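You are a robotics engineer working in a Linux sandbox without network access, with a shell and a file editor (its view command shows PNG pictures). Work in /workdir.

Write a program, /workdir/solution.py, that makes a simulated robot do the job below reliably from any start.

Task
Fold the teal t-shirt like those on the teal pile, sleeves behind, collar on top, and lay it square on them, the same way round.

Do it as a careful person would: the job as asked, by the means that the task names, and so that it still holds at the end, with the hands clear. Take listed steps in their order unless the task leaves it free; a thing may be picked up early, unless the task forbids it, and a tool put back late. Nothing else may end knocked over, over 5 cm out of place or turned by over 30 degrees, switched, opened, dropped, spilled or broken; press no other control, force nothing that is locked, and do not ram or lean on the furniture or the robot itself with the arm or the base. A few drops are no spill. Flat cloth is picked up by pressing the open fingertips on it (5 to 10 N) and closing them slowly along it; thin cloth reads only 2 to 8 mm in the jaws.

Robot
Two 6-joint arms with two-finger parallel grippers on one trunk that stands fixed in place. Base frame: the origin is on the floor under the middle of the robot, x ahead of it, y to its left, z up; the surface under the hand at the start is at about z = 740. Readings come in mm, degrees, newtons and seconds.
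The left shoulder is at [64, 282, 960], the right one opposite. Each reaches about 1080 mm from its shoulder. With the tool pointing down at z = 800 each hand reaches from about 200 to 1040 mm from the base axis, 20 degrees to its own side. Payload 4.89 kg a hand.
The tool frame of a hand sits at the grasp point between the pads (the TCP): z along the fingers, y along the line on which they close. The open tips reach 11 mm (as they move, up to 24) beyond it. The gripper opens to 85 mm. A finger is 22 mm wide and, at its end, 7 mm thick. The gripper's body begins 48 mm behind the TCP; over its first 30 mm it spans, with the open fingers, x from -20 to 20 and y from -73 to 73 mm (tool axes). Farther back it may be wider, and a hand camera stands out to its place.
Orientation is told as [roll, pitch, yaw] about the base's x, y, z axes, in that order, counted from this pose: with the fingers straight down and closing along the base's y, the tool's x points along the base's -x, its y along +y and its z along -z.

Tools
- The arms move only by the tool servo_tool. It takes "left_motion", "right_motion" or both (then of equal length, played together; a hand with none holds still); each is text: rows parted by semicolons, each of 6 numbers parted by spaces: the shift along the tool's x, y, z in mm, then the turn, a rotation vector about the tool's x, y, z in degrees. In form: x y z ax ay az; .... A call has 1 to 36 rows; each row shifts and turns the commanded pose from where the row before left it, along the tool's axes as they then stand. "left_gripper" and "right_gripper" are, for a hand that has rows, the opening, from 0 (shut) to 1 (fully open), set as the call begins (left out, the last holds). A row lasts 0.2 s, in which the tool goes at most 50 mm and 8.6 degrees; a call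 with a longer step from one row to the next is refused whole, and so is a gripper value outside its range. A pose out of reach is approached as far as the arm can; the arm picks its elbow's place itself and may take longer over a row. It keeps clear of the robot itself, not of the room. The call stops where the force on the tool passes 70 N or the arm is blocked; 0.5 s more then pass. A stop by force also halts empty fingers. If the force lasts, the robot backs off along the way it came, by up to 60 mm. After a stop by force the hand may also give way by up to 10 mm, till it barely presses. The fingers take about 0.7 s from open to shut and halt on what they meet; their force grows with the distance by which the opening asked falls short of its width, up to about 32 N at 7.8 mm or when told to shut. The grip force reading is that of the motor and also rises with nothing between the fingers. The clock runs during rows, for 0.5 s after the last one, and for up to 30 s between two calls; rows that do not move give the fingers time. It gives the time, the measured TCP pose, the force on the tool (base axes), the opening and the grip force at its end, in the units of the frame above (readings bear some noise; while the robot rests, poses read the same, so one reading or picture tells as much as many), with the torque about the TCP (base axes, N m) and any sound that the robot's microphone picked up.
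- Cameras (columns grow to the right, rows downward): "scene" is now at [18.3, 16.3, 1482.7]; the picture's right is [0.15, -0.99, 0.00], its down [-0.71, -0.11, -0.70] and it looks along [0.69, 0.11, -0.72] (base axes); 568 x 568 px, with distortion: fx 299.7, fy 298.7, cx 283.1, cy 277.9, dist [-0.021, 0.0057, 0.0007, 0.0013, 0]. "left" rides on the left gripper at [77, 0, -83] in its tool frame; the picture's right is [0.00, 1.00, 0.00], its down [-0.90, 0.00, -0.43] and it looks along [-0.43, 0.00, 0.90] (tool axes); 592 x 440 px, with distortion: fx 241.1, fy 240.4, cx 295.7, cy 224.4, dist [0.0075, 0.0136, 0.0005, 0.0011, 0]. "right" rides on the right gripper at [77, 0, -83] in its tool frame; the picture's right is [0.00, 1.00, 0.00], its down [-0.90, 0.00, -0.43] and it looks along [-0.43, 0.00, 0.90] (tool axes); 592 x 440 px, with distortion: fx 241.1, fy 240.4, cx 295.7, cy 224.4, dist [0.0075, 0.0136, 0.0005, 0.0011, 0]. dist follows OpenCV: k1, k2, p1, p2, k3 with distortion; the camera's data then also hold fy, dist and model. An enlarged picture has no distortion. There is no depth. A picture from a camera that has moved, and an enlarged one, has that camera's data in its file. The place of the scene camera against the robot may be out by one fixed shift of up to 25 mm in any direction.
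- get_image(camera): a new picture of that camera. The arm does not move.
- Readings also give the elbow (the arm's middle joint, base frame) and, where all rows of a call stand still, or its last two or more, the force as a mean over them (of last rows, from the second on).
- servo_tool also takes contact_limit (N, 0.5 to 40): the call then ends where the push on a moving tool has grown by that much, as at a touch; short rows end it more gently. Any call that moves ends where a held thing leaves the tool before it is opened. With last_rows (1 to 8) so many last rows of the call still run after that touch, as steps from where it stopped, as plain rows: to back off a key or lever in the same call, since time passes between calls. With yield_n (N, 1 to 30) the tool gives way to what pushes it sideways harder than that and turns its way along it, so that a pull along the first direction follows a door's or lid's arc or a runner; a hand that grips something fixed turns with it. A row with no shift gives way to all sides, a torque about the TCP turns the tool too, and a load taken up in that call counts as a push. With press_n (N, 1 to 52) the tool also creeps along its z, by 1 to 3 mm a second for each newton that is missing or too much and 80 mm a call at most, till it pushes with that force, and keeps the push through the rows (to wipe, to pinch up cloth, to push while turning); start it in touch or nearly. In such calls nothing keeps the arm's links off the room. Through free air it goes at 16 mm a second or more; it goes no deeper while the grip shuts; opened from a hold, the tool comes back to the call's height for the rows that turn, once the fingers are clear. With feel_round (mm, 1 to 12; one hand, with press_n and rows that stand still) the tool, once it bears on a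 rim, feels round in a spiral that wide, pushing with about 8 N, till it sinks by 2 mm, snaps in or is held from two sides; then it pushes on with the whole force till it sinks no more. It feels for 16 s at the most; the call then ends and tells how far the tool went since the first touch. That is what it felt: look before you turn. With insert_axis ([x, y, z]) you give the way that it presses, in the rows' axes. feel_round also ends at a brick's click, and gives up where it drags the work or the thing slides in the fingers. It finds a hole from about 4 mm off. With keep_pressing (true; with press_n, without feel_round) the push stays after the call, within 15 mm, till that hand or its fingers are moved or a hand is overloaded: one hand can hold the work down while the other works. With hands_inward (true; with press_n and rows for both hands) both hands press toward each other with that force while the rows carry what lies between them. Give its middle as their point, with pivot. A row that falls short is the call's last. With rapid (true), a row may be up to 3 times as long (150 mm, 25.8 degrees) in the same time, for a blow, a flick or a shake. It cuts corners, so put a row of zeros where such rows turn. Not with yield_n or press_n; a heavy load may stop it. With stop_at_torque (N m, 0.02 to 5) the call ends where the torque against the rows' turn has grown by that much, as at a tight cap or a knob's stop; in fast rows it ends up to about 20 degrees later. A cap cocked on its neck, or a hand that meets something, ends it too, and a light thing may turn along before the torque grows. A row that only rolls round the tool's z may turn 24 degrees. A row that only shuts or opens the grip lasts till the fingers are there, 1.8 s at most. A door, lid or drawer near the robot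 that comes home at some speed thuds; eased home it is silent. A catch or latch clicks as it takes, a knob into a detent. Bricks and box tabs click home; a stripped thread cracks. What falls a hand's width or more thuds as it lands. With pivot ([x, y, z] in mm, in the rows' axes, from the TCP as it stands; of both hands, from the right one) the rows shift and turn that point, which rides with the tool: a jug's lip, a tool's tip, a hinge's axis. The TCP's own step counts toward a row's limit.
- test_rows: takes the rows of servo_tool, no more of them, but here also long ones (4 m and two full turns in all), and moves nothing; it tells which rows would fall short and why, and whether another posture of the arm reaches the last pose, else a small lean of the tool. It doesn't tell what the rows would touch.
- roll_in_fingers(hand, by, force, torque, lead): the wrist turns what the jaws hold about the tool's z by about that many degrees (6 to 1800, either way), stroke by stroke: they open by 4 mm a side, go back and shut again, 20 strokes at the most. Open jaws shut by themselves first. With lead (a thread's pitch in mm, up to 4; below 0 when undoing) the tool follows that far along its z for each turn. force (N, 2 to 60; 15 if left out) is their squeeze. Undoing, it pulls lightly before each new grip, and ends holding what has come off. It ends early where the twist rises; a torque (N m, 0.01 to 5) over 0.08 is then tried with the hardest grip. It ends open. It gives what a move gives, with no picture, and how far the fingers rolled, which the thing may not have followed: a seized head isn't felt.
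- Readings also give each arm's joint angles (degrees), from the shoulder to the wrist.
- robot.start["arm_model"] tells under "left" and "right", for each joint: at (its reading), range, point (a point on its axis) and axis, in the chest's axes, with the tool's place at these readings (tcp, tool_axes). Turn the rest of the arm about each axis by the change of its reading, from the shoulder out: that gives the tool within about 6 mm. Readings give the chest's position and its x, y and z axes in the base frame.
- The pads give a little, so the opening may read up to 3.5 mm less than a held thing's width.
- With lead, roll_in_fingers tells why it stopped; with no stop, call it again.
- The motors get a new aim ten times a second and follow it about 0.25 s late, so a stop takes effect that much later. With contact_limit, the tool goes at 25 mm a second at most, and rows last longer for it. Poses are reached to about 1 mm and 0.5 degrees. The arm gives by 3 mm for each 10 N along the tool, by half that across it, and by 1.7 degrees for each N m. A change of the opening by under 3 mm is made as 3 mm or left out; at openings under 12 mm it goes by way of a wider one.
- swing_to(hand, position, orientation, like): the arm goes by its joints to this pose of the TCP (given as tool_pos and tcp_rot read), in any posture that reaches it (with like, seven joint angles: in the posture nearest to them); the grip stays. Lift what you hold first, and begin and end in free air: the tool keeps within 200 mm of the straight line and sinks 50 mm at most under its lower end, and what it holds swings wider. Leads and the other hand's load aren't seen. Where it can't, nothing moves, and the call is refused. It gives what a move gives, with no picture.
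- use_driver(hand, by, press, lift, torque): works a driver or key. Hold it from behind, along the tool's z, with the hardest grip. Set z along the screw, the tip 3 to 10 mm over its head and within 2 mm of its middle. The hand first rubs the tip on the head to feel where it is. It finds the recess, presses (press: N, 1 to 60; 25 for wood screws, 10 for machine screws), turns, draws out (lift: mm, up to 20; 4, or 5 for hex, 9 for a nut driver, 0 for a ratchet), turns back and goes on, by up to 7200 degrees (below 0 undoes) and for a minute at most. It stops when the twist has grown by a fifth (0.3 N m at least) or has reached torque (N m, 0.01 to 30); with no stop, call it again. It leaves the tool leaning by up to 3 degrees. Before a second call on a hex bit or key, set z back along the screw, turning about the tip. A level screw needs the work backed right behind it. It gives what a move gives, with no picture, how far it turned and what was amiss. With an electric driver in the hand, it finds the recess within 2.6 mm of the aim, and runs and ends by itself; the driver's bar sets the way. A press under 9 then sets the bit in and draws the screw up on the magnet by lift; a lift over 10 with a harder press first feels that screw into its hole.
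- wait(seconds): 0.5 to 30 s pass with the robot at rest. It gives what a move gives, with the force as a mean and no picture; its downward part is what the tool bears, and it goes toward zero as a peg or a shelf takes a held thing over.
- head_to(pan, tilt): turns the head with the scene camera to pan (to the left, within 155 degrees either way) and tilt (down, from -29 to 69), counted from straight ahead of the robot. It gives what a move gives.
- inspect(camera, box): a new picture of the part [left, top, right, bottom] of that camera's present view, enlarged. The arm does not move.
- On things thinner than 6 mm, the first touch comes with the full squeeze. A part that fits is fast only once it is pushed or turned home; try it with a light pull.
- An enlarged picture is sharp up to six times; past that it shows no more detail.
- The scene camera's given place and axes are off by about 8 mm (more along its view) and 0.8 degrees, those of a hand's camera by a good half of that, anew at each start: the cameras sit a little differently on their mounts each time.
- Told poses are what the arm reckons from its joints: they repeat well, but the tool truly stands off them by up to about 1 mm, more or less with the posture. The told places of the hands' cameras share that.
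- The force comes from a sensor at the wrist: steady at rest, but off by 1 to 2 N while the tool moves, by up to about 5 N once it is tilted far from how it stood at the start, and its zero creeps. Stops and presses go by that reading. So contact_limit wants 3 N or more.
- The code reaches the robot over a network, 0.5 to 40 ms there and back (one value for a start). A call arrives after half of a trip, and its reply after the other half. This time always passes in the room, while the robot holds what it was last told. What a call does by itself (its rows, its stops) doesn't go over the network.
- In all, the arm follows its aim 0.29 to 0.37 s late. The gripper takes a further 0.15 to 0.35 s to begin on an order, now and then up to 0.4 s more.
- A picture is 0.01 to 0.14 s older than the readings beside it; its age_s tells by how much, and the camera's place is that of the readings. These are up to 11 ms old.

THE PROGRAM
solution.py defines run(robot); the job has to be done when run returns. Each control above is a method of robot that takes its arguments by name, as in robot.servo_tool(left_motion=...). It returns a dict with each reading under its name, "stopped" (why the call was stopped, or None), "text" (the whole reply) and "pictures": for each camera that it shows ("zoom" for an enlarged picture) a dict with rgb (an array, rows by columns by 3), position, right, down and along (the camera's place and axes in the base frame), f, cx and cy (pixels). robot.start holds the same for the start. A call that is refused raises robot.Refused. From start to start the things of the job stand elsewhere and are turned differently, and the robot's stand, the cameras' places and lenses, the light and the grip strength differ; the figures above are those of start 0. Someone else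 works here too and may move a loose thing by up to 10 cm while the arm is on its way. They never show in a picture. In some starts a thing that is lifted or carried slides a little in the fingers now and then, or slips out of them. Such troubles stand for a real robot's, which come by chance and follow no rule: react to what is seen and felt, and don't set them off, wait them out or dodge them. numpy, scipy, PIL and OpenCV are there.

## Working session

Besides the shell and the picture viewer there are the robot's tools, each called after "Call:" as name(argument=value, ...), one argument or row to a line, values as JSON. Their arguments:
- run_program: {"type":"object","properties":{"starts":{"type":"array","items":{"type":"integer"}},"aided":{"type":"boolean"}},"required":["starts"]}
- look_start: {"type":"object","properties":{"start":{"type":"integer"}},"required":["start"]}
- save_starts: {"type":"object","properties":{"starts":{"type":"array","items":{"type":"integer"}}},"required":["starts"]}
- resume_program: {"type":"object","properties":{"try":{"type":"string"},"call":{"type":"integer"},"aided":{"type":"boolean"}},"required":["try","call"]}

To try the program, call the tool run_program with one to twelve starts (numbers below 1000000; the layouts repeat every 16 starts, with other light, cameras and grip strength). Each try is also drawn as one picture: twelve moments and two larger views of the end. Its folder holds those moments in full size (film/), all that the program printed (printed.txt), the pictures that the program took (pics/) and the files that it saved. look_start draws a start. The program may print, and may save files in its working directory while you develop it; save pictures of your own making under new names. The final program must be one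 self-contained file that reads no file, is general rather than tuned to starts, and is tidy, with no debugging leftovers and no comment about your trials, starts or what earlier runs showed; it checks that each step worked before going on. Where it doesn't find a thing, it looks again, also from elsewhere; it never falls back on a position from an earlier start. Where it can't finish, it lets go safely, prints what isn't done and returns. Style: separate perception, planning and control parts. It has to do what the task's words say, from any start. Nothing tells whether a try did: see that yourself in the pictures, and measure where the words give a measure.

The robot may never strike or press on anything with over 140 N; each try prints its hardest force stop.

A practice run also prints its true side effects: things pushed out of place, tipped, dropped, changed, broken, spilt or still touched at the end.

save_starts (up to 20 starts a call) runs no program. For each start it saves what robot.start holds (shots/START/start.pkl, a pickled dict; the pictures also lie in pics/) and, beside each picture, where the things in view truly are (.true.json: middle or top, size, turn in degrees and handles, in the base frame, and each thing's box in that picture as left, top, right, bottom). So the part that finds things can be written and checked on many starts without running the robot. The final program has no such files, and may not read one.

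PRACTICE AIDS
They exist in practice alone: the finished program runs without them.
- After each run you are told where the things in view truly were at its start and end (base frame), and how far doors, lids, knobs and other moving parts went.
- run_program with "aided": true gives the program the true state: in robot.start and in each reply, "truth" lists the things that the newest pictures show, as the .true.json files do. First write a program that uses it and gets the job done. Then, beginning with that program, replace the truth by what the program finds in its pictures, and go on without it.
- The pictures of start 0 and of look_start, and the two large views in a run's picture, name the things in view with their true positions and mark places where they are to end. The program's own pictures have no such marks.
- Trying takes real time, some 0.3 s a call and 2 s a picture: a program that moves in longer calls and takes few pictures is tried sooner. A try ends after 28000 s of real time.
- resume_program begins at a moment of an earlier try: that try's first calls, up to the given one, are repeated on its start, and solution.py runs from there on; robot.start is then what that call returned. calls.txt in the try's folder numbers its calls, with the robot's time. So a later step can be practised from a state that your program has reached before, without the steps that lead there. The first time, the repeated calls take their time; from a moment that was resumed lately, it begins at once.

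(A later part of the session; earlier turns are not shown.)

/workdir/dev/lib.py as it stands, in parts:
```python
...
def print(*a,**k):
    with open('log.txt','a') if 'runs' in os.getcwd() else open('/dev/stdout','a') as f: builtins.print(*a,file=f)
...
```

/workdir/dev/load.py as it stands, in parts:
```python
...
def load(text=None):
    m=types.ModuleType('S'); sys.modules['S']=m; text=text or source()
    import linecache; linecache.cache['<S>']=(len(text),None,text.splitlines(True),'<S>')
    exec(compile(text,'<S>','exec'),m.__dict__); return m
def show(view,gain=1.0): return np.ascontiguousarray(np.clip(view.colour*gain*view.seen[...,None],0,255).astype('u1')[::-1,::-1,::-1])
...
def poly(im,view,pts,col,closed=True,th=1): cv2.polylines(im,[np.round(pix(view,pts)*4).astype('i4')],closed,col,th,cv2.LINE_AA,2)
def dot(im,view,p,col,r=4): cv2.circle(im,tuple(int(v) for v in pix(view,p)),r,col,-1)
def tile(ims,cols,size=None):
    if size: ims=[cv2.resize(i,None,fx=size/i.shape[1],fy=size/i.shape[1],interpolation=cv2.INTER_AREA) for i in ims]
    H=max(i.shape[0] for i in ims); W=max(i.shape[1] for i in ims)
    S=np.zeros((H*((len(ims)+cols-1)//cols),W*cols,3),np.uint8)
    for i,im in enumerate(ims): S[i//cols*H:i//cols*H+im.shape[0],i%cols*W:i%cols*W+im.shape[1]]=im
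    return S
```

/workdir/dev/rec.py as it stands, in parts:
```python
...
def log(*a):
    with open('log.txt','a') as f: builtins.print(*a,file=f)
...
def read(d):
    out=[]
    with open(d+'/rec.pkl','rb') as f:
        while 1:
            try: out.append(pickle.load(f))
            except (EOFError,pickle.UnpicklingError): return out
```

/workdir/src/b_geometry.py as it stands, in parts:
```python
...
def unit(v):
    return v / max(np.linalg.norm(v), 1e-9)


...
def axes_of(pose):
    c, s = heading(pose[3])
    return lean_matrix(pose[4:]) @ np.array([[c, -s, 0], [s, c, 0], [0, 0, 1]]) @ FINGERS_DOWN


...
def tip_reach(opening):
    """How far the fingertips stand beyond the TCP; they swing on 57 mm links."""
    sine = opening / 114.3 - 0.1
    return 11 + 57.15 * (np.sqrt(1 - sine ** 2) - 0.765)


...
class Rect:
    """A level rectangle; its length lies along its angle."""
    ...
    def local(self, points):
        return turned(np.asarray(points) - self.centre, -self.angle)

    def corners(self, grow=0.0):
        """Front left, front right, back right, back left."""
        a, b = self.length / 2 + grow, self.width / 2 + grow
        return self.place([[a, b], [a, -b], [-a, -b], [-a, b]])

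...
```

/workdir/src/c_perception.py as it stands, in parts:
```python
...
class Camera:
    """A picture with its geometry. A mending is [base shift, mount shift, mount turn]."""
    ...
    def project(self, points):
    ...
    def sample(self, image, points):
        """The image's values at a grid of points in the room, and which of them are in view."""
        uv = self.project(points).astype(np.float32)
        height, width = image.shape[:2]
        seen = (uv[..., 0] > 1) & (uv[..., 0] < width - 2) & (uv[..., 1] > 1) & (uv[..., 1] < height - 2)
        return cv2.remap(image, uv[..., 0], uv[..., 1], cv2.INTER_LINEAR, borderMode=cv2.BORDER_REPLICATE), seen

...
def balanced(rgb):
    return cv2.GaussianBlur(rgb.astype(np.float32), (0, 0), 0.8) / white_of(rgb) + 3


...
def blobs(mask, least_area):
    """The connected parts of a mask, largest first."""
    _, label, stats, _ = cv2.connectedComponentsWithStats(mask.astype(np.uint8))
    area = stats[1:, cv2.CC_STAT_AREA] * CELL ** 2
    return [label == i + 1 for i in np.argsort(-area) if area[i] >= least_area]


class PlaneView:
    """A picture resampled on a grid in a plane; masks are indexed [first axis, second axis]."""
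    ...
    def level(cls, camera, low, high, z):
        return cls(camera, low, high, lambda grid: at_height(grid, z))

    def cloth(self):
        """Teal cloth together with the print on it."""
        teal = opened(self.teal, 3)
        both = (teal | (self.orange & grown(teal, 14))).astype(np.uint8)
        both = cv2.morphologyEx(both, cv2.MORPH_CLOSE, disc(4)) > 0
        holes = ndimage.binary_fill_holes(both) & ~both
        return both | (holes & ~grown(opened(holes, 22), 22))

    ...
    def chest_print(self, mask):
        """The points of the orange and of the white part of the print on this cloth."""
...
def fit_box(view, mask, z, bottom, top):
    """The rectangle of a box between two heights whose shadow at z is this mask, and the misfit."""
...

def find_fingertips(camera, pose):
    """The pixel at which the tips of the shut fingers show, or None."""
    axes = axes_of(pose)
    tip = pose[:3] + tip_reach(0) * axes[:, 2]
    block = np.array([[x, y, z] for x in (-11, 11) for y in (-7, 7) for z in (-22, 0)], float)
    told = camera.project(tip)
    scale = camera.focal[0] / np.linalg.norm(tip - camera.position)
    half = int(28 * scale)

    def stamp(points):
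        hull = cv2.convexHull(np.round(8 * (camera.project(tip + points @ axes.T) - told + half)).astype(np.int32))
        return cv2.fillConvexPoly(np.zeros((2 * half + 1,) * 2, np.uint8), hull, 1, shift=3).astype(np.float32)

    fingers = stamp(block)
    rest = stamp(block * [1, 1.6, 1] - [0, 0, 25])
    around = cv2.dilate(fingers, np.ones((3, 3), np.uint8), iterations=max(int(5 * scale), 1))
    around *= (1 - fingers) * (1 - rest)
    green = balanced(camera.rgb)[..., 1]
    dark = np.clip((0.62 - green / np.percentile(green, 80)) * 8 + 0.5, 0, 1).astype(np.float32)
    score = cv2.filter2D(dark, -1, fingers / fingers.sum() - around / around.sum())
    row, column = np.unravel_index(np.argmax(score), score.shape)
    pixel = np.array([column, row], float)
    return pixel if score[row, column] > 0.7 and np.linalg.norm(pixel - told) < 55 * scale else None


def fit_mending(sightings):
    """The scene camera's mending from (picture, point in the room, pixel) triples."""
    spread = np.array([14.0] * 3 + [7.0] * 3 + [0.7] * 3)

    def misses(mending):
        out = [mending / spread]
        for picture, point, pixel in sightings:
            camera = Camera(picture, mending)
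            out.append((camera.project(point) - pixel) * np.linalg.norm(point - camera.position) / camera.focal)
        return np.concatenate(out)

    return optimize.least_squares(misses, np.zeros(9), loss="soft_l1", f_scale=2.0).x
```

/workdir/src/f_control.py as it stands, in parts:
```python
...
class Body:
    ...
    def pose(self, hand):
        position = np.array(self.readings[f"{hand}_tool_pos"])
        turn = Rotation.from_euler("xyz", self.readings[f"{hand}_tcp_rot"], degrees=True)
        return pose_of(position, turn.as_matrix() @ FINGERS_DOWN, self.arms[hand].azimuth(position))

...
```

View /tmp/a.png

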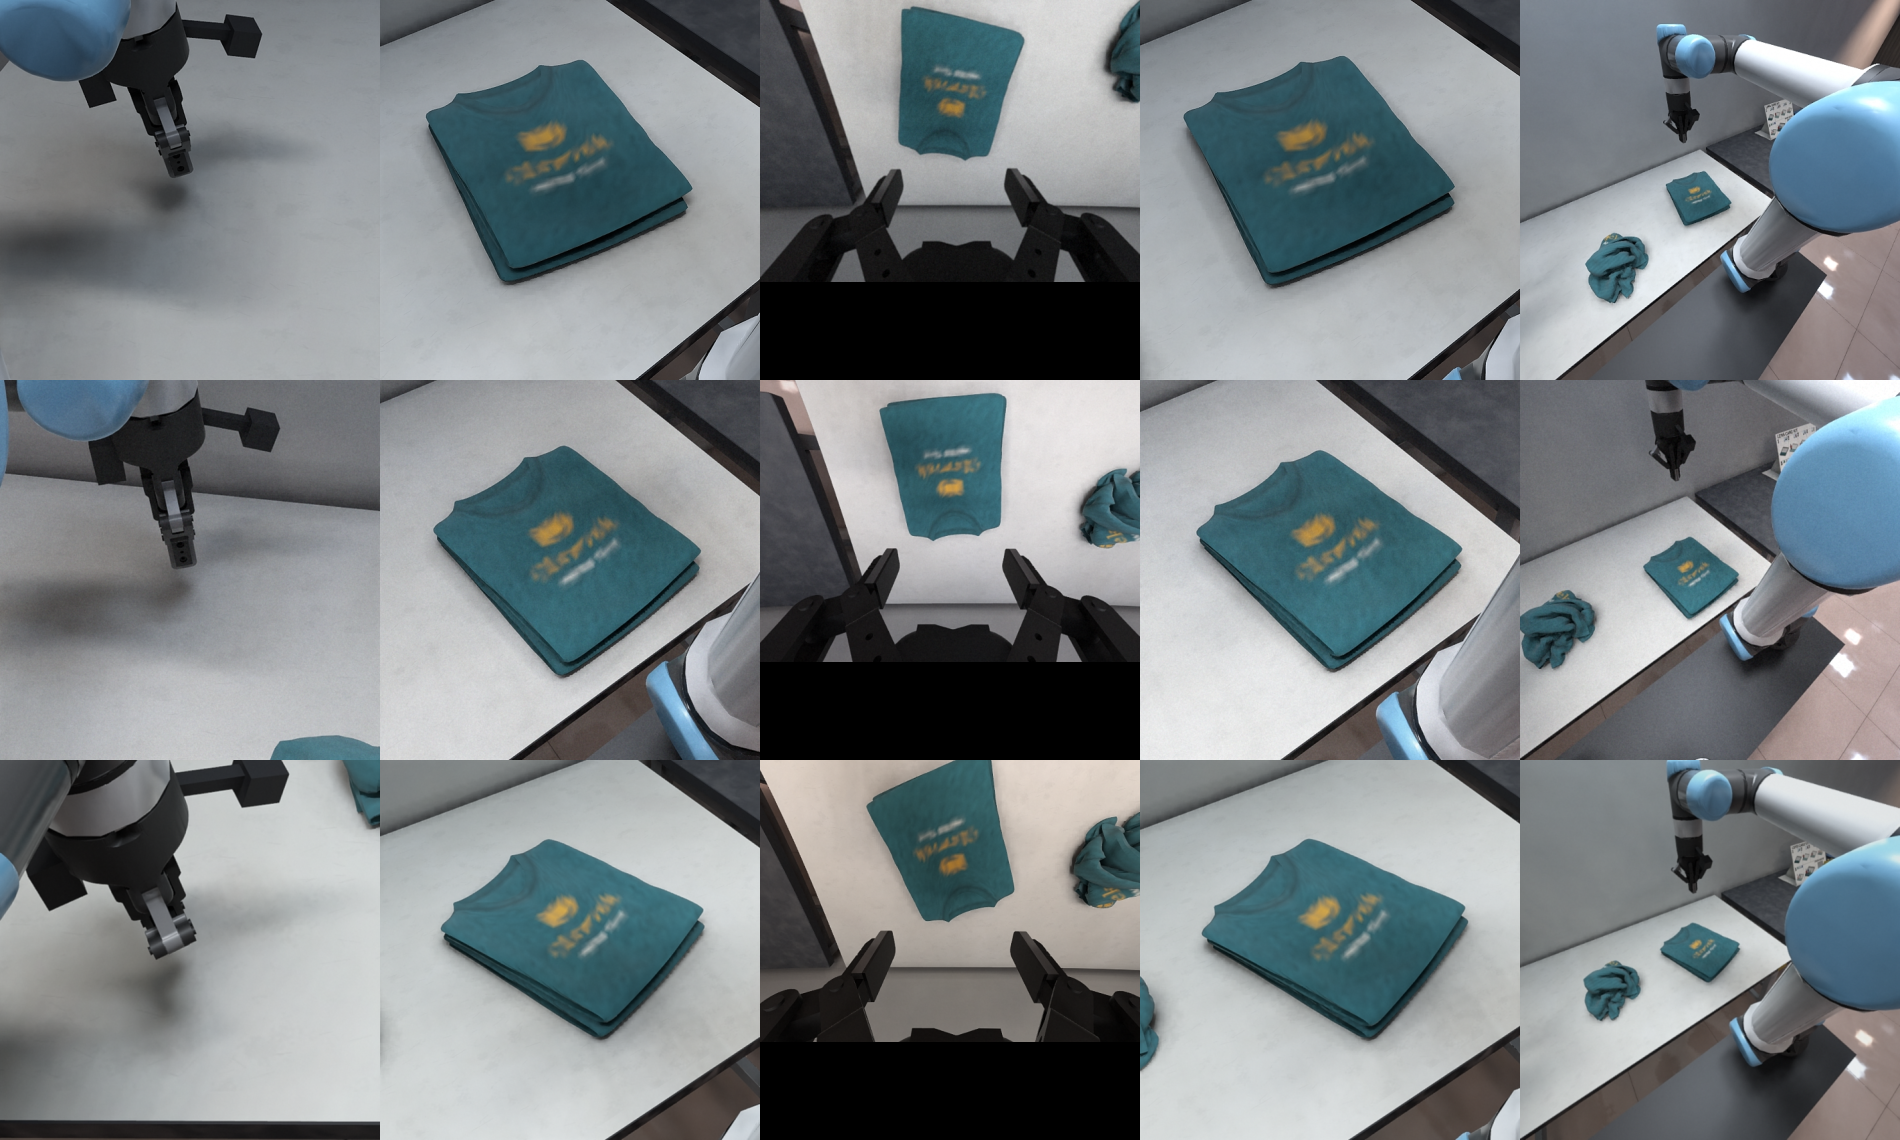

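```bash
cd /workdir; python3 - <<'E'
import sys; sys.path.insert(0,'/workdir/dev')
from load import *
import rec
S=load()
L=rec.read('runs/007_start10'); print(L[-1][2]['text'][:700])
ims=[]
for n in (3,4,7,9,13,0):
    L=rec.read(f'runs/007_start{n}')
    ps=[r['pictures']['scene'] for name,k,r in L if name=='get_image' and k['camera']=='scene']
    ims.append(ps[4]['rgb'][...,::-1])
cv2.imwrite('/tmp/a.png',tile(ims,6,320))
ims=[]
for n in (0,1,2,3,4,5,7,9,10,13,14,15):
    L=rec.read(f'runs/007_start{n}'); sg=[]
    for name,k,r in L:
        if name=='note:sight':
            c=S.Camera(k['picture']); px=S.find_fingertips(c,k['pose']); im=c.rgb[...,::-1].copy()
            tip=k['pose'][:3]+S.tip_reach(0)*S.axes_of(k['pose'])[:,2]
            cv2.circle(im,tuple(c.project(tip).astype(int).tolist()),5,(255,0,0),-1)
            if px is not None: cv2.circle(im,tuple(px.astype(int).tolist()),4,(0,0,255),-1); sg.append((k['picture'],tip,px))
            ims.append(im[170:400,170:400])
    if sg:
        m=S.fit_mending(sg); res=[np.linalg.norm((S.Camera(p,m).project(t)-px)*np.linalg.norm(t-S.Camera(p,m).position)/p['f']) for p,t,px in sg]
        print(n,len(sg),np.round(m,1),np.round(res,1))
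cv2.imwrite('/tmp/b.png',tile(ims,12,160))
E
```

```text
clock: 20.5
left_tool_pos: [576.2, 657.1, 1003.6]
left_tcp_rot: [-0.1, 0.1, 140.1]
left_contact_force: [0.2, 0.5, 0.1]
left_wrist_torque: [-0.1, 0.01, 0.03]
left_gripper_width: 0.0
left_finger_force: 34.3
left_joint angles: [-38.4, 11.1, 0.0, 98.5, 109.7, 89.9, 101.7]
left_elbow: [128.8, 466.0, 1377.1]
left hand out of reach, approached as far as the arm can: row 7 (row 7: the arm would meet the other arm; short by 14.0 mm and 1.0 degrees)
right_tool_pos: [286.0, 244.6, 1004.3]
right_tcp_rot: [0.1, 0.1, -47.2]
right_contact_force: [0.3, 0.4, -0.2]
right_wrist_torque: [-0.06, 0.04, -0.01]
right_gripper_width: 0.0
right_finger_force: 23.1
right_joint angles: [60.2, 29.0, 0.0, 73.6, 102.7, 90.0
0 2 [ 1.1 -5.9  0.9  1.3  0.7 -1.  -0.1  0.3 -0. ] [0. 0.]
2 2 [  7.4  -1.9 -11.3   0.7   0.2   3.2  -0.    0.1   0.1] [0.1 0.1]
4 2 [-3.9  7.9 -7.1 -1.   1.9  1.3 -0.2 -0.2 -0.6] [0.1 0.1]
5 3 [10.4 -6.6 -7.2  3.1  1.5  1.3 -0.3  0.3  0.2] [0.1 0.  0.2]
13 1 [-2.6  6.8 -5.5 -1.7  1.3  0.7 -0.2 -0.3  0.1] [0.]
14 1 [-2.5 -2.7 -3.8  0.3  1.2  0.3 -0.2  0.1 -0. ] [0.]
```

View /tmp/a.png

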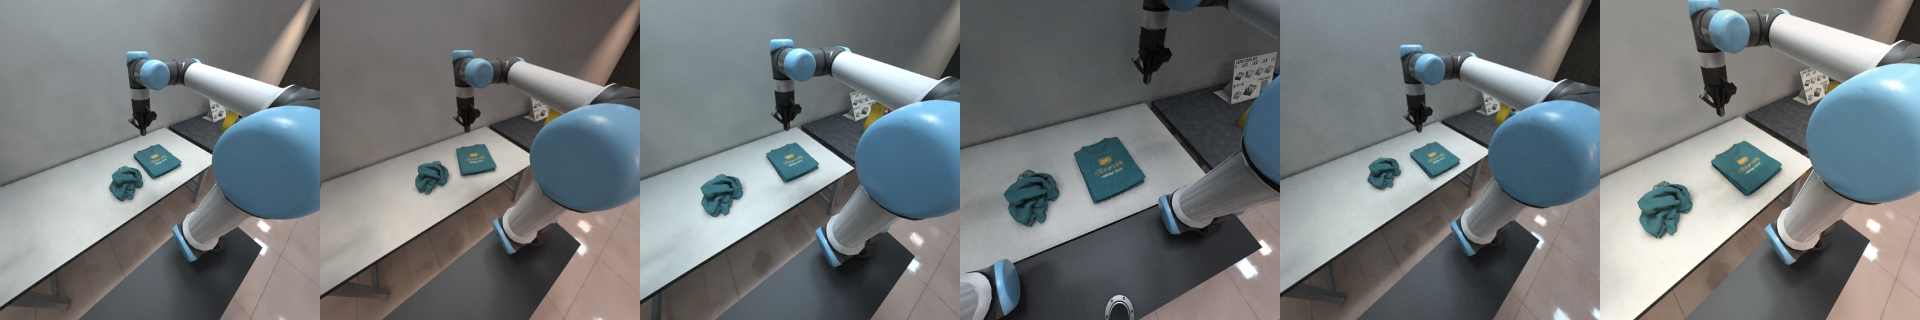

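View /tmp/b.png

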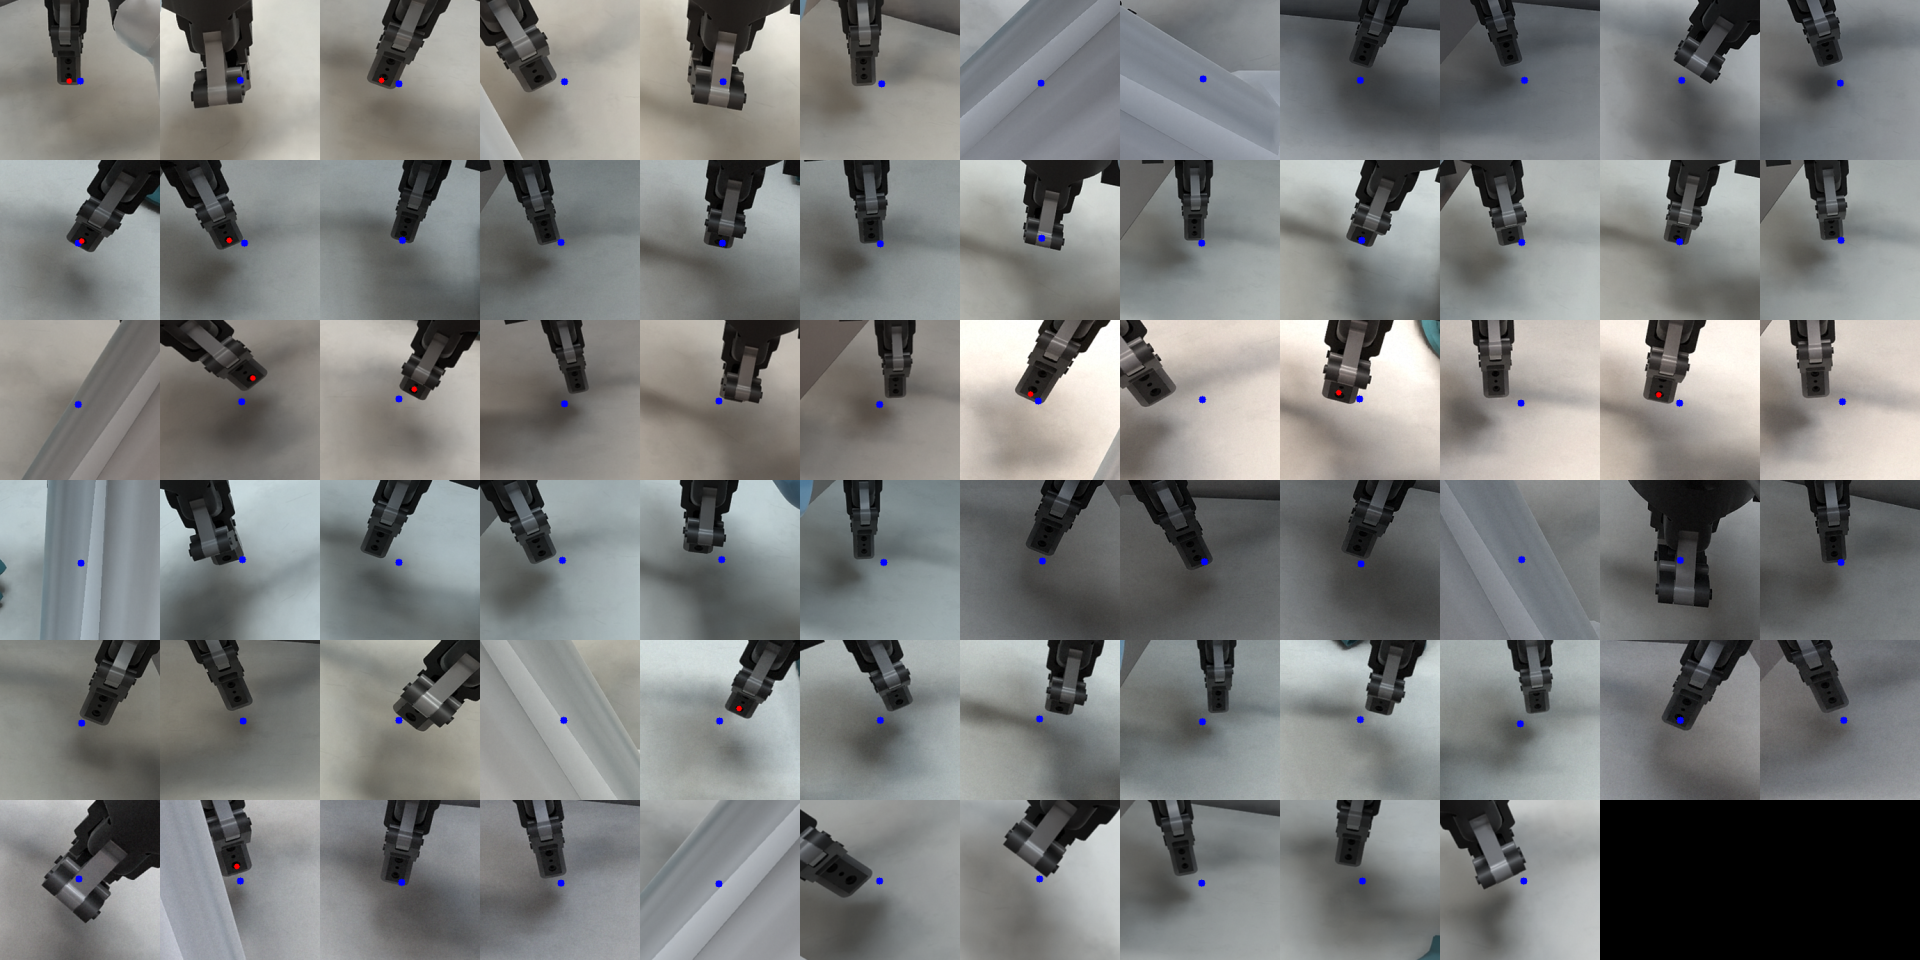

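```bash
cd /workdir; python3 - <<'E'
p='src/c_perception.py'; t=open(p).read()
a=t.index('def find_fingertips'); b=t.index('def fit_mending')
t=t[:a]+'''def find_fingertip(camera, pose):
    """The end of the nearer shut finger as (point in the room, pixel where it shows), or None."""
    across, closing, along = axes_of(pose).T
    point = pose[:3] + tip_reach(0) * along
    point += 7 * closing * np.sign(closing @ (camera.position - point))
    span = np.arange(-75, 75, 0.5)
    grid = point + span[:, None, None] * along + span[None, :, None] * across
    light, _ = camera.sample(np.log(balanced(camera.rgb)[..., 1]), grid)
    sideways = ndimage.gaussian_filter(light, (6, 2), order=(0, 1))
    endways = ndimage.gaussian_filter(light, (2, 7), order=(1, 0))
    edges = np.stack([-np.roll(sideways, (16, 22), (0, 1)), np.roll(sideways, (16, -22), (0, 1)), endways])
    score = (edges.min(0) + 0.2 * np.minimum(edges, 0.2).sum(0))[30:-30, 30:-30]
    cell = np.add(np.unravel_index(np.argmax(score), score.shape), 30)
    return (point, camera.project(grid[tuple(cell)])) if edges[:, cell[0], cell[1]].min() > 0.04 else None


'''+t[b:]
open(p,'w').write(t)
E
cat > /tmp/t.py <<'E'
import sys; sys.path.insert(0,'/workdir/dev')
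from load import *
import rec,json
S=load(); ims=[]; M={}
for n in (0,1,2,3,4,5,7,9,10,13,14,15):
    L=rec.read(f'runs/007_start{n}'); sg=[]
    for name,k,r in L:
        if name=='note:sight':
            c=S.Camera(k['picture']); f=S.find_fingertip(c,k['pose']); im=c.rgb[...,::-1].copy()
            tip=k['pose'][:3]; ang=np.degrees(np.arccos(S.unit(tip-c.position)@[0,0,-1]))
            if f is not None:
                cv2.circle(im,tuple(f[1].astype(int).tolist()),4,(0,0,255),-1)
                if ang>36: sg.append((k['picture'],*f))
            im=im[170:400,170:400].copy(); cv2.putText(im,'%d'%ang,(5,220),0,0.8,(0,255,255),2); ims.append(im)
    if sg:
        m=S.fit_mending(sg); res=[np.linalg.norm((S.Camera(p,m).project(t)-px)*np.linalg.norm(t-S.Camera(p,m).position)/p['f']) for p,t,px in sg]
        print(n,len(sg),np.round(m,1),np.round(res,1)); M[n]=m
pickle.dump(M,open('/tmp/M.pkl','wb'))
cv2.imwrite('/tmp/b.png',tile(ims,12,160))
E
python3 /tmp/t.py
```

```text
0 4 [ 5.5 -3.9 -5.9  2.7  3.1 -0.7  0.   0.4  0.1] [0.1 0.1 0.1 0.3]
1 3 [ -0.6   5.8 -22.   -2.4   4.2   7.3  -0.3   0.7  -0.1] [0.1 0.5 0.4]
2 6 [  6.7  -5.3 -14.3  -3.7   1.    3.3   0.1   0.2  -0. ] [0.6 0.6 0.6 0.3 0.2 0.4]
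3 5 [  9.3   2.7 -13.    0.1   0.7   3.   -0.2   0.4  -0. ] [0.2 0.1 0.1 0.3 0.2]
4 4 [ -4.6  11.4 -10.6  -1.4  -7.2   1.5  -0.7  -0.   -0.6] [0.7 0.4 1.6 0.8]
5 6 [  9.1  -0.9 -16.6   2.8   2.9   3.1   0.    0.7  -0.2] [0.1 0.1 0.1 0.3 0.2 0.2]
7 5 [ 5.2 -4.2  1.1  5.6  9.2 -5.6 -0.2  0.4  0.5] [0.2 0.7 0.4 0.4 0.8]
9 4 [ 2.  -5.4 -5.3  0.3  2.2  0.3 -0.3 -0.1  0.7] [0.1 0.  0.2 0. ]
10 3 [ 11.2  -6.1 -18.1  -0.1   5.2   5.4  -0.6  -0.4  -1.1] [0.3 0.1 0.2]
13 6 [-3.2  8.6 -6.8 -6.7  0.1 -0.4 -0.5  0.  -0.4] [0.4 0.1 0.7 0.3 0.5 0.3]
14 5 [ -1.8  24.4 -25.1   7.4  -2.7  -3.8  -0.    1.   -1.1] [ 1.1  2.1  1.5  6.7 11.4]
15 3 [ 13.7 -32.   -7.   -5.1  -5.4   0.9  -1.7  -0.7   0.2] [0.4 0.8 0.4]
```

View /tmp/b.png

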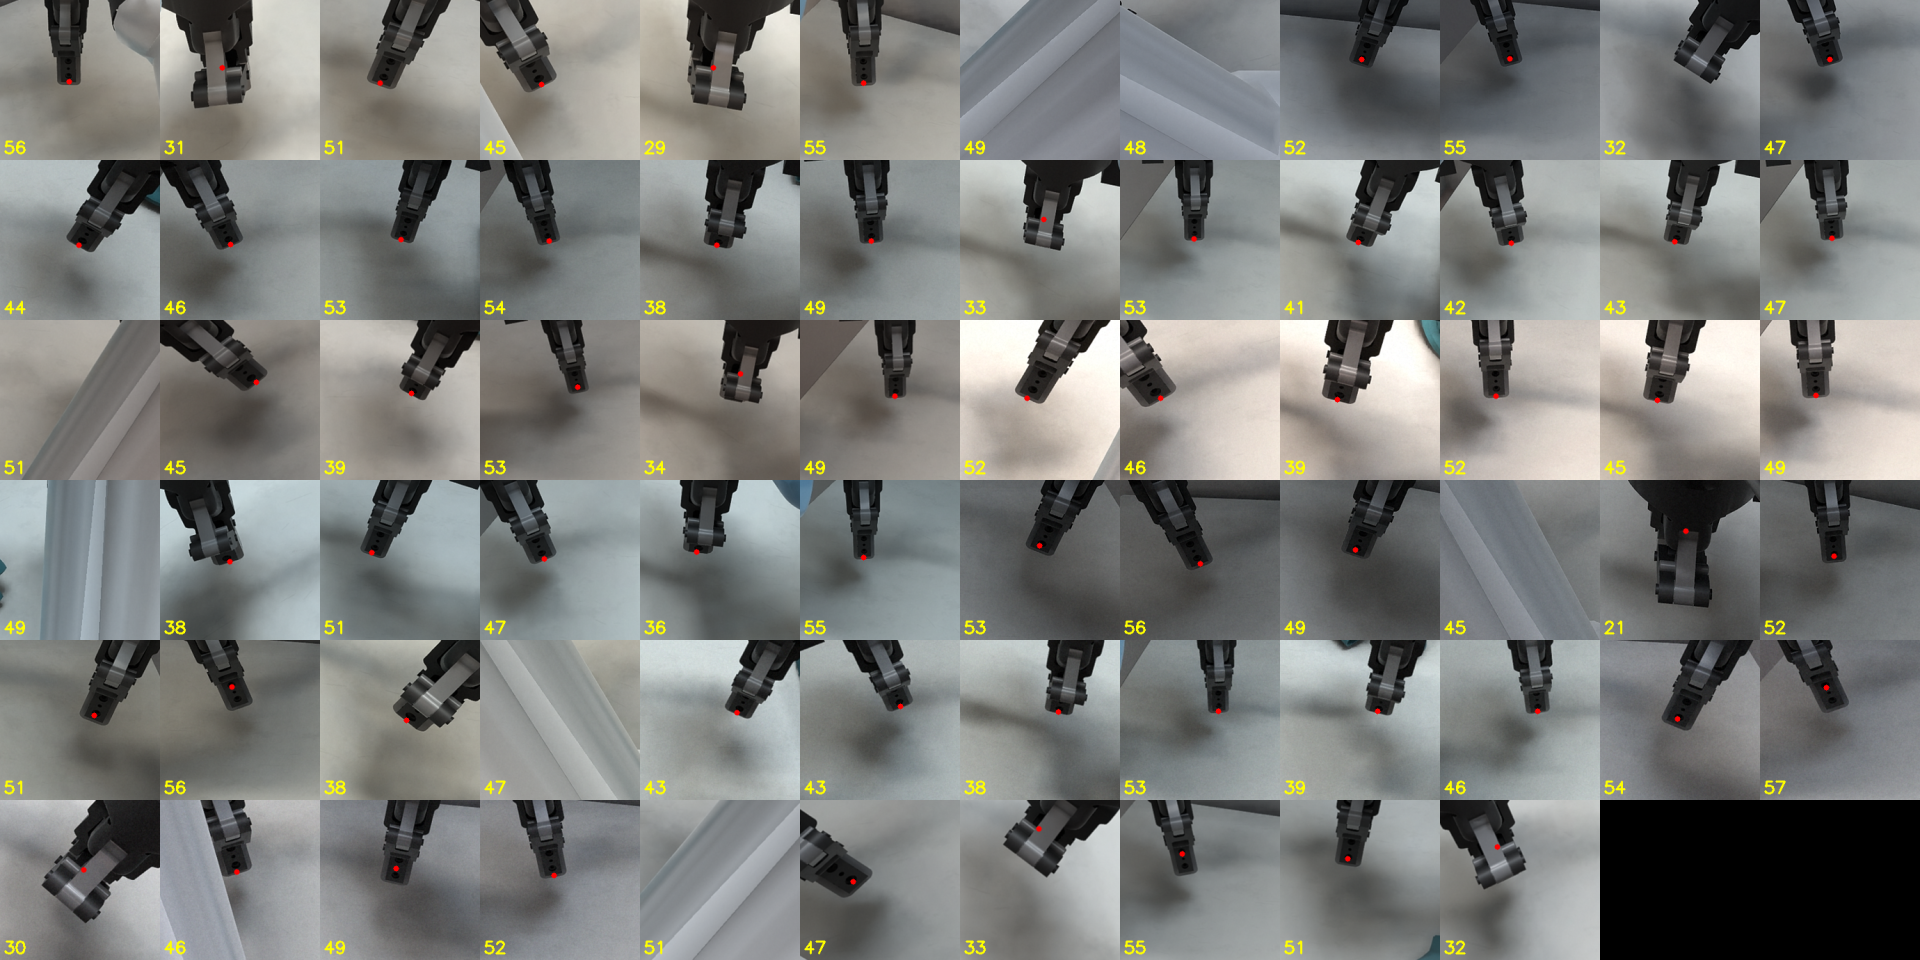

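```bash
cd /workdir; python3 - <<'E'
p='src/c_perception.py'; t=open(p).read()
t=t.replace('''    light, _ = camera.sample(np.log(balanced(camera.rgb)[..., 1]), grid)
''','''    light, _ = camera.sample(balanced(camera.rgb)[..., 1], grid)
    light = np.maximum(light / np.percentile(light, 70), 0.36)
''').replace("np.minimum(edges, 0.2).sum(0)","edges.sum(0)").replace("> 0.04 else","> 0.012 else")
open(p,'w').write(t)
t=open('/tmp/t.py').read()
t=t.replace("im=im[170:400,170:400].copy(); cv2.putText(im,'%d'%ang,(5,220),0,0.8,(0,255,255),2); ims.append(im)","""q=(f[1] if f else np.array([284,284])).astype(int); im=cv2.resize(im[q[1]-45:q[1]+25,q[0]-35:q[0]+35],(160,160)); ang>36 and ims.append(im)""").replace("4,(0,0,255),-1","1,(0,0,255),-1")
open('/tmp/t.py','w').write(t)
E
python3 /tmp/t.py
```

```text
0 4 [ 4.9 -5.  -5.3  2.4  3.3 -0.8  0.1  0.3  0. ] [0.1 0.1 0.2 0.3]
1 3 [ -3.7   3.5 -17.   -2.3   4.1   8.1  -0.1   0.6  -0.1] [0.1 0.5 0.5]
2 6 [  5.6  -5.3 -11.6  -2.1   1.5   4.7   0.2   0.1   0. ] [0.4 0.2 0.4 0.2 0.  0.5]
3 5 [  8.2   2.7 -12.7   0.    0.8   3.1  -0.1   0.4  -0.1] [0.3 0.2 0.1 0.4 0.2]
4 4 [ -4.8   5.1 -10.8  -0.3   0.9  -0.4  -0.1  -0.4  -0.6] [0.3 0.2 0.8 0.3]
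5 6 [  9.2   0.5 -16.1   3.8   3.4   2.8   0.1   0.8  -0.2] [0.1 0.2 0.2 0.1 0.1 0.4]
7 5 [ 5.  -4.1  0.8  4.3  7.5 -6.9 -0.2  0.5  0.4] [0.2 0.2 0.2 0.3 0.5]
9 4 [ 1.4 -6.  -6.2  1.3  3.9 -2.5  0.1 -0.1  0.6] [0.2 0.2 0.6 0.6]
10 3 [ 3.9 -5.1 -9.8 -1.1  4.   5.2 -0.1 -0.3 -0.4] [0.3 0.1 0.2]
13 6 [-2.4  8.4 -4.9 -5.7  0.7 -0.2 -0.5 -0.  -0.4] [0.2 0.1 0.6 0.3 0.9 0.3]
14 5 [-1.  -6.2 -7.6  1.5 -0.2  0.1  0.  -0.1 -0.6] [0.6 0.1 0.4 1.2 0.3]
15 3 [-3.4 -7.  -8.6  1.   0.6  1.2 -0.3  0.2  0.9] [0.1 0.1 0.1]
```

View /tmp/b.png

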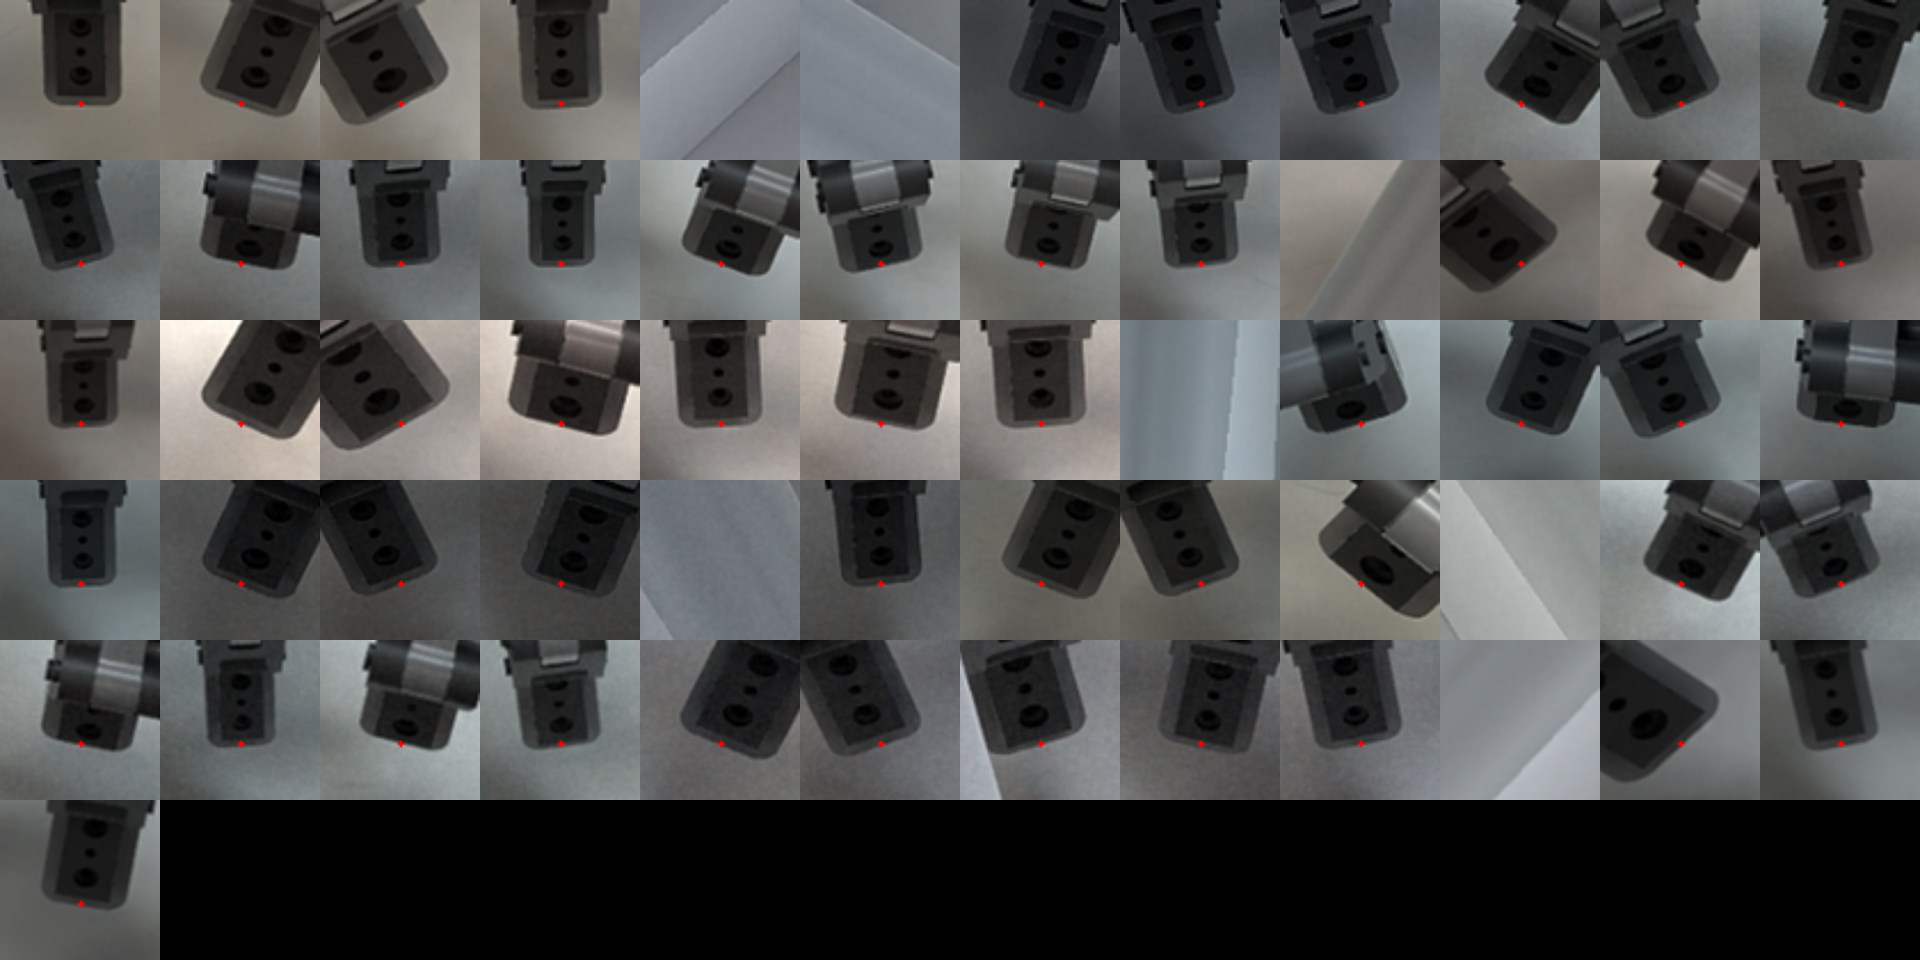

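```bash
cd /workdir; cat > /tmp/t2.py <<'E'
import sys; sys.path.insert(0,'/workdir/dev')
from load import *
import rec,json
S=load(); M=pickle.load(open('/tmp/M.pkl','rb')); ims=[]
for n in (0,1,14,15):
    L=rec.read(f'runs/007_start{n}')
    i=[j for j,l in enumerate(L) if l[0]=='note:piletruth'][0]; tr=L[i][1]['pile']
    for cam in (S.Camera(L[i+1][2]['pictures']['zoom'],M[n]),S.Camera([l for l in L if l[0]=='get_image' and l[1]['camera']=='right'][0][2]['pictures']['right'])):
        c=np.array(tr[0]['centre'][:2]); v=S.PlaneView.level(cam,c-250,c+250,776); im=cv2.resize(show(v,1.3),None,fx=1,fy=1)
        for t in tr[:1]: poly(im,v,S.Rect(np.array(t['centre'][:2]),t['yaw']+90,372,286).corners(),(0,0,255))
        ims.append(cv2.resize(im,None,fx=1.9,fy=1.9))
        m=S.blobs(v.cloth(),40000)[0]; o,w=v.chest_print(m); r=S.Rect(c,tr[0]['yaw']+90,0,0)
        print(n,len(o),len(w),r.local(o.mean(0)).round(1),r.local(w.mean(0)).round(1) if len(w) else None, S.fit_box(v,m,776,742,776))
cv2.imwrite('/tmp/b.png',tile(ims,4))
E
python3 /tmp/t2.py
```

```text
0 436 322 [ 2.1 -2.4] [-77.3   0.1] (Rect(centre=array([ 548.51260333, -487.81961674]), angle=np.float64(2.3716358396425807), length=np.float64(335.313575822075), width=np.float64(274.47641906592327)), 3.4988051257667463)
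0 491 314 [4.5 1.9] [-73.6   7.7] (Rect(centre=array([ 552.67419182, -483.9303111 ]), angle=np.float64(3.4103078686978177), length=np.float64(334.6457429872628), width=np.float64(269.2850489326047)), 3.0745911677136353)
1 475 280 [1.1 4.3] [-77.1   8.8] (Rect(centre=array([ 560.19061426, -426.18820703]), angle=np.float64(168.94107042297534), length=np.float64(334.2228382774456), width=np.float64(276.1184533568092)), 3.187250773731074)
1 441 321 [7.6 2.7] [-69.3   8.1] (Rect(centre=array([ 564.70137946, -432.48977221]), angle=np.float64(170.67865444436256), length=np.float64(328.93960907513645), width=np.float64(263.6119707130542)), 3.1729307200543584)
14 469 319 [6.6 4.4] [-72.2  10. ] (Rect(centre=array([ 457.26858323, -330.898945  ]), angle=np.float64(4.520014509199842), length=np.float64(337.016188199615), width=np.float64(275.4111671388983)), 3.64269176725009)
14 451 296 [ 5.  -1.1] [-71.4   8.2] (Rect(centre=array([ 457.97689807, -337.48696052]), angle=np.float64(5.535839266025568), length=np.float64(330.1641472866394), width=np.float64(265.5985220227663)), 3.0528682802909204)
15 410 305 [5.5 1.9] [-75.5   2.7] (Rect(centre=array([ 601.71043521, -417.81721777]), angle=np.float64(18.57286633796888), length=np.float64(335.43596031673445), width=np.float64(275.62359551028857)), 3.587408668684238)
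15 503 333 [0.7 2.8] [-77.6  11.6] (Rect(centre=array([ 600.37158401, -416.96985456]), angle=np.float64(19.707654050791984), length=np.float64(339.9971226209867), width=np.float64(274.50247780288845)), 3.492202137134893)
```

View /tmp/b.png

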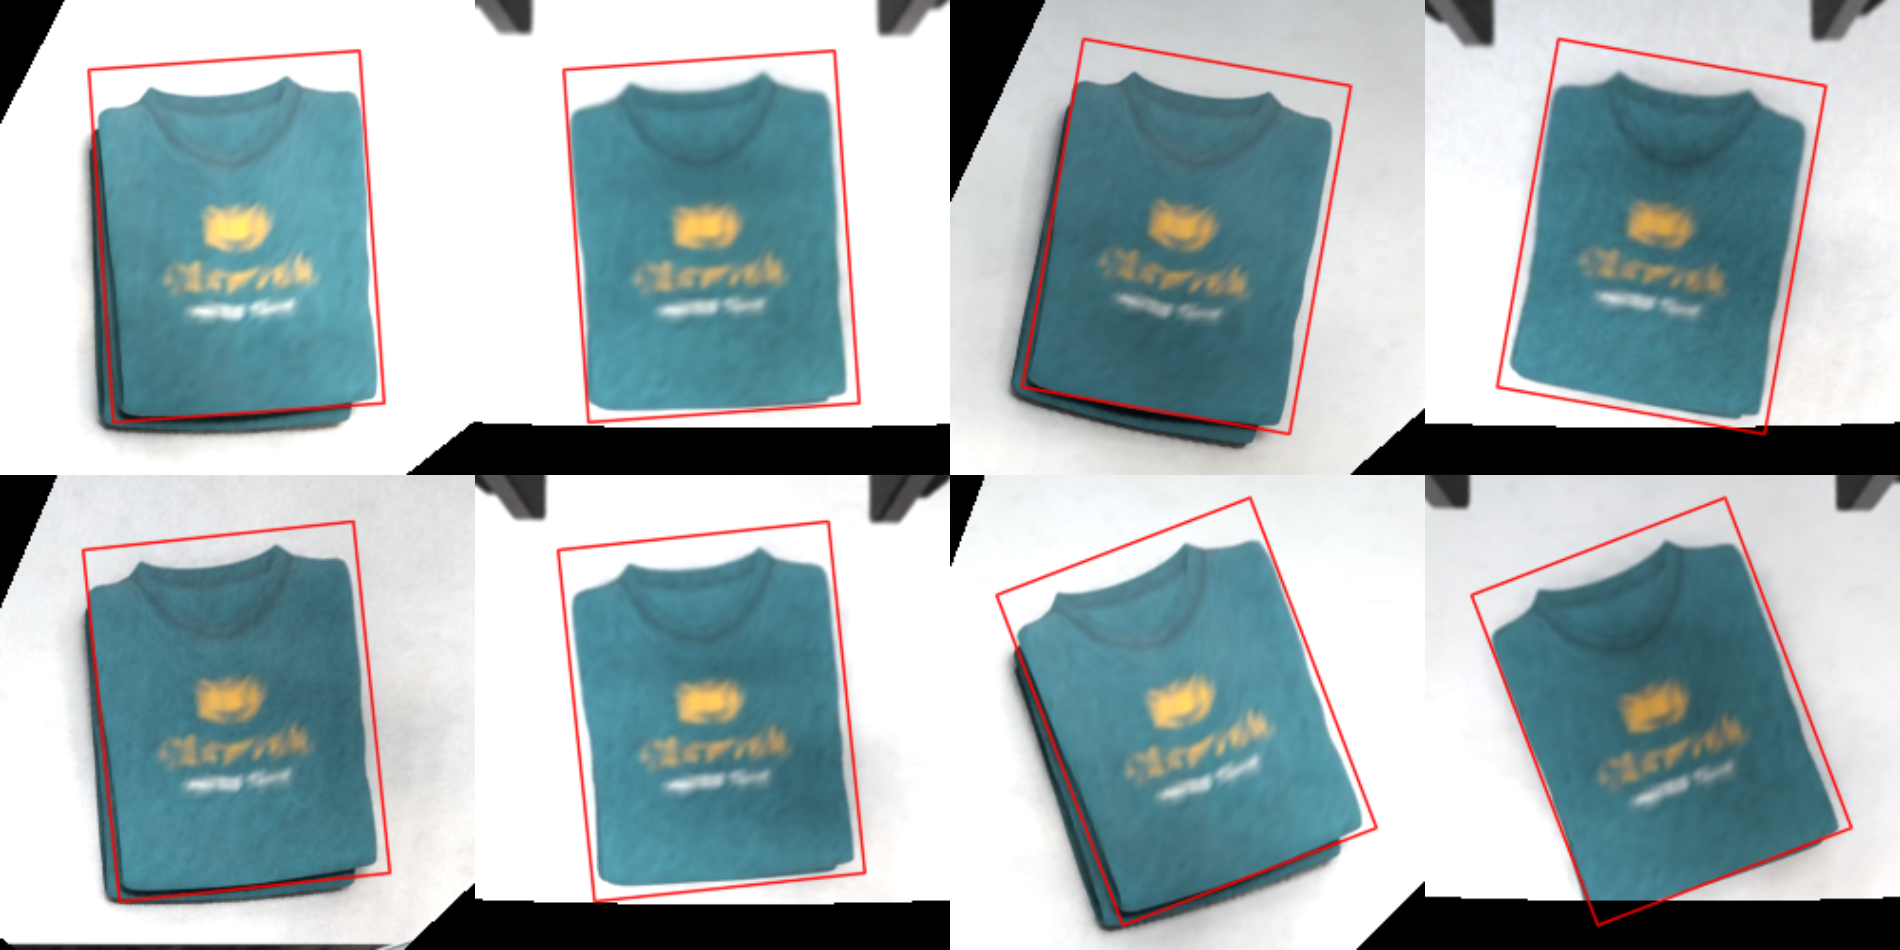

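```bash
cd /workdir; cat > /tmp/t3.py <<'E'
import sys; sys.path.insert(0,'/workdir/dev')
from load import *
import glob
S=load(); ims=[]
for n in (8,11,0,6,1,7):
    d=pickle.load(open(sorted(glob.glob(f'runs/005_start{n}/my/*scene.pkl'))[-1],'rb')); r=d['r']
    a,b=np.array(r['left_tool_pos']),np.array(r['right_tool_pos']); t=[t for t in d['truth'] if t['name']=='teal t-shirt'][0]
    print(n,a,b,t['own_corners'],t['neck'])
    cam=S.Camera(d['pic']); ym=(a[1]+b[1])/2; x=a[0]+25
    v=S.PlaneView(cam,(800,ym-420),(1450,ym+420),lambda g: np.stack([np.full(g.shape[:-1],x),g[...,1],g[...,0]],-1))
    im=show(v,1.6)
    for c in t['own_corners']+[t['neck']]: dot(im,v,(c[2],c[1]),(0,0,255),2)
    for z in range(850,1450,100): poly(im,v,[(z,ym-420),(z,ym+420)],(0,200,200))
    for y in range(-400,401,100): poly(im,v,[(800,ym+y),(1450,ym+y)],(0,200,200))
    ims.append(cv2.resize(im,None,fx=1.5,fy=1.5))
cv2.imwrite('/tmp/b.png',tile(ims,3))
E
python3 /tmp/t3.py
```

```text
8 [ 744.8  468.7 1379.4] [ 745.1 -208.5 1380.1] [[777.0, 375.0, 886.0], [741.0, -71.0, 866.0], [777.0, -208.0, 1381.0], [755.0, 469.0, 1351.0]] [718.0, 112.0, 1278.0]
11 [ 709.8  458.4 1381. ] [ 709.9 -217.  1379.2] [[825.0, 281.0, 926.0], [738.0, -127.0, 924.0], [742.0, -219.0, 1367.0], [729.0, 457.0, 1361.0]] [735.0, 120.0, 1228.0]
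0 [ 620.   578.5 1381. ] [ 619.2 -218.9 1379.6] [[618.0, 123.0, 1099.0], [652.0, -199.0, 1352.0], [691.0, 47.0, 958.0], [642.0, 577.0, 1361.0]] [667.0, 376.0, 1047.0]
6 [ 705.2  514.4 1379.8] [ 704.9 -204.1 1380.2] [[746.0, 75.0, 1093.0], [741.0, -188.0, 1373.0], [707.0, 33.0, 959.0], [744.0, 512.0, 1387.0]] [676.0, 376.0, 1125.0]
1 [ 620.   589.4 1380.5] [ 619.8  -88.6 1380.1] [[649.0, 151.0, 1076.0], [647.0, -64.0, 1356.0], [708.0, 169.0, 1056.0], [658.0, 556.0, 1271.0]] [660.0, 477.0, 1170.0]
7 [ 684.7  519.  1380.6] [ 684.9 -158.2 1380.7] [[729.0, 93.0, 1047.0], [728.0, -135.0, 1347.0], [745.0, 187.0, 1096.0], [776.0, 397.0, 1314.0]] [746.0, 448.0, 1345.0]
```

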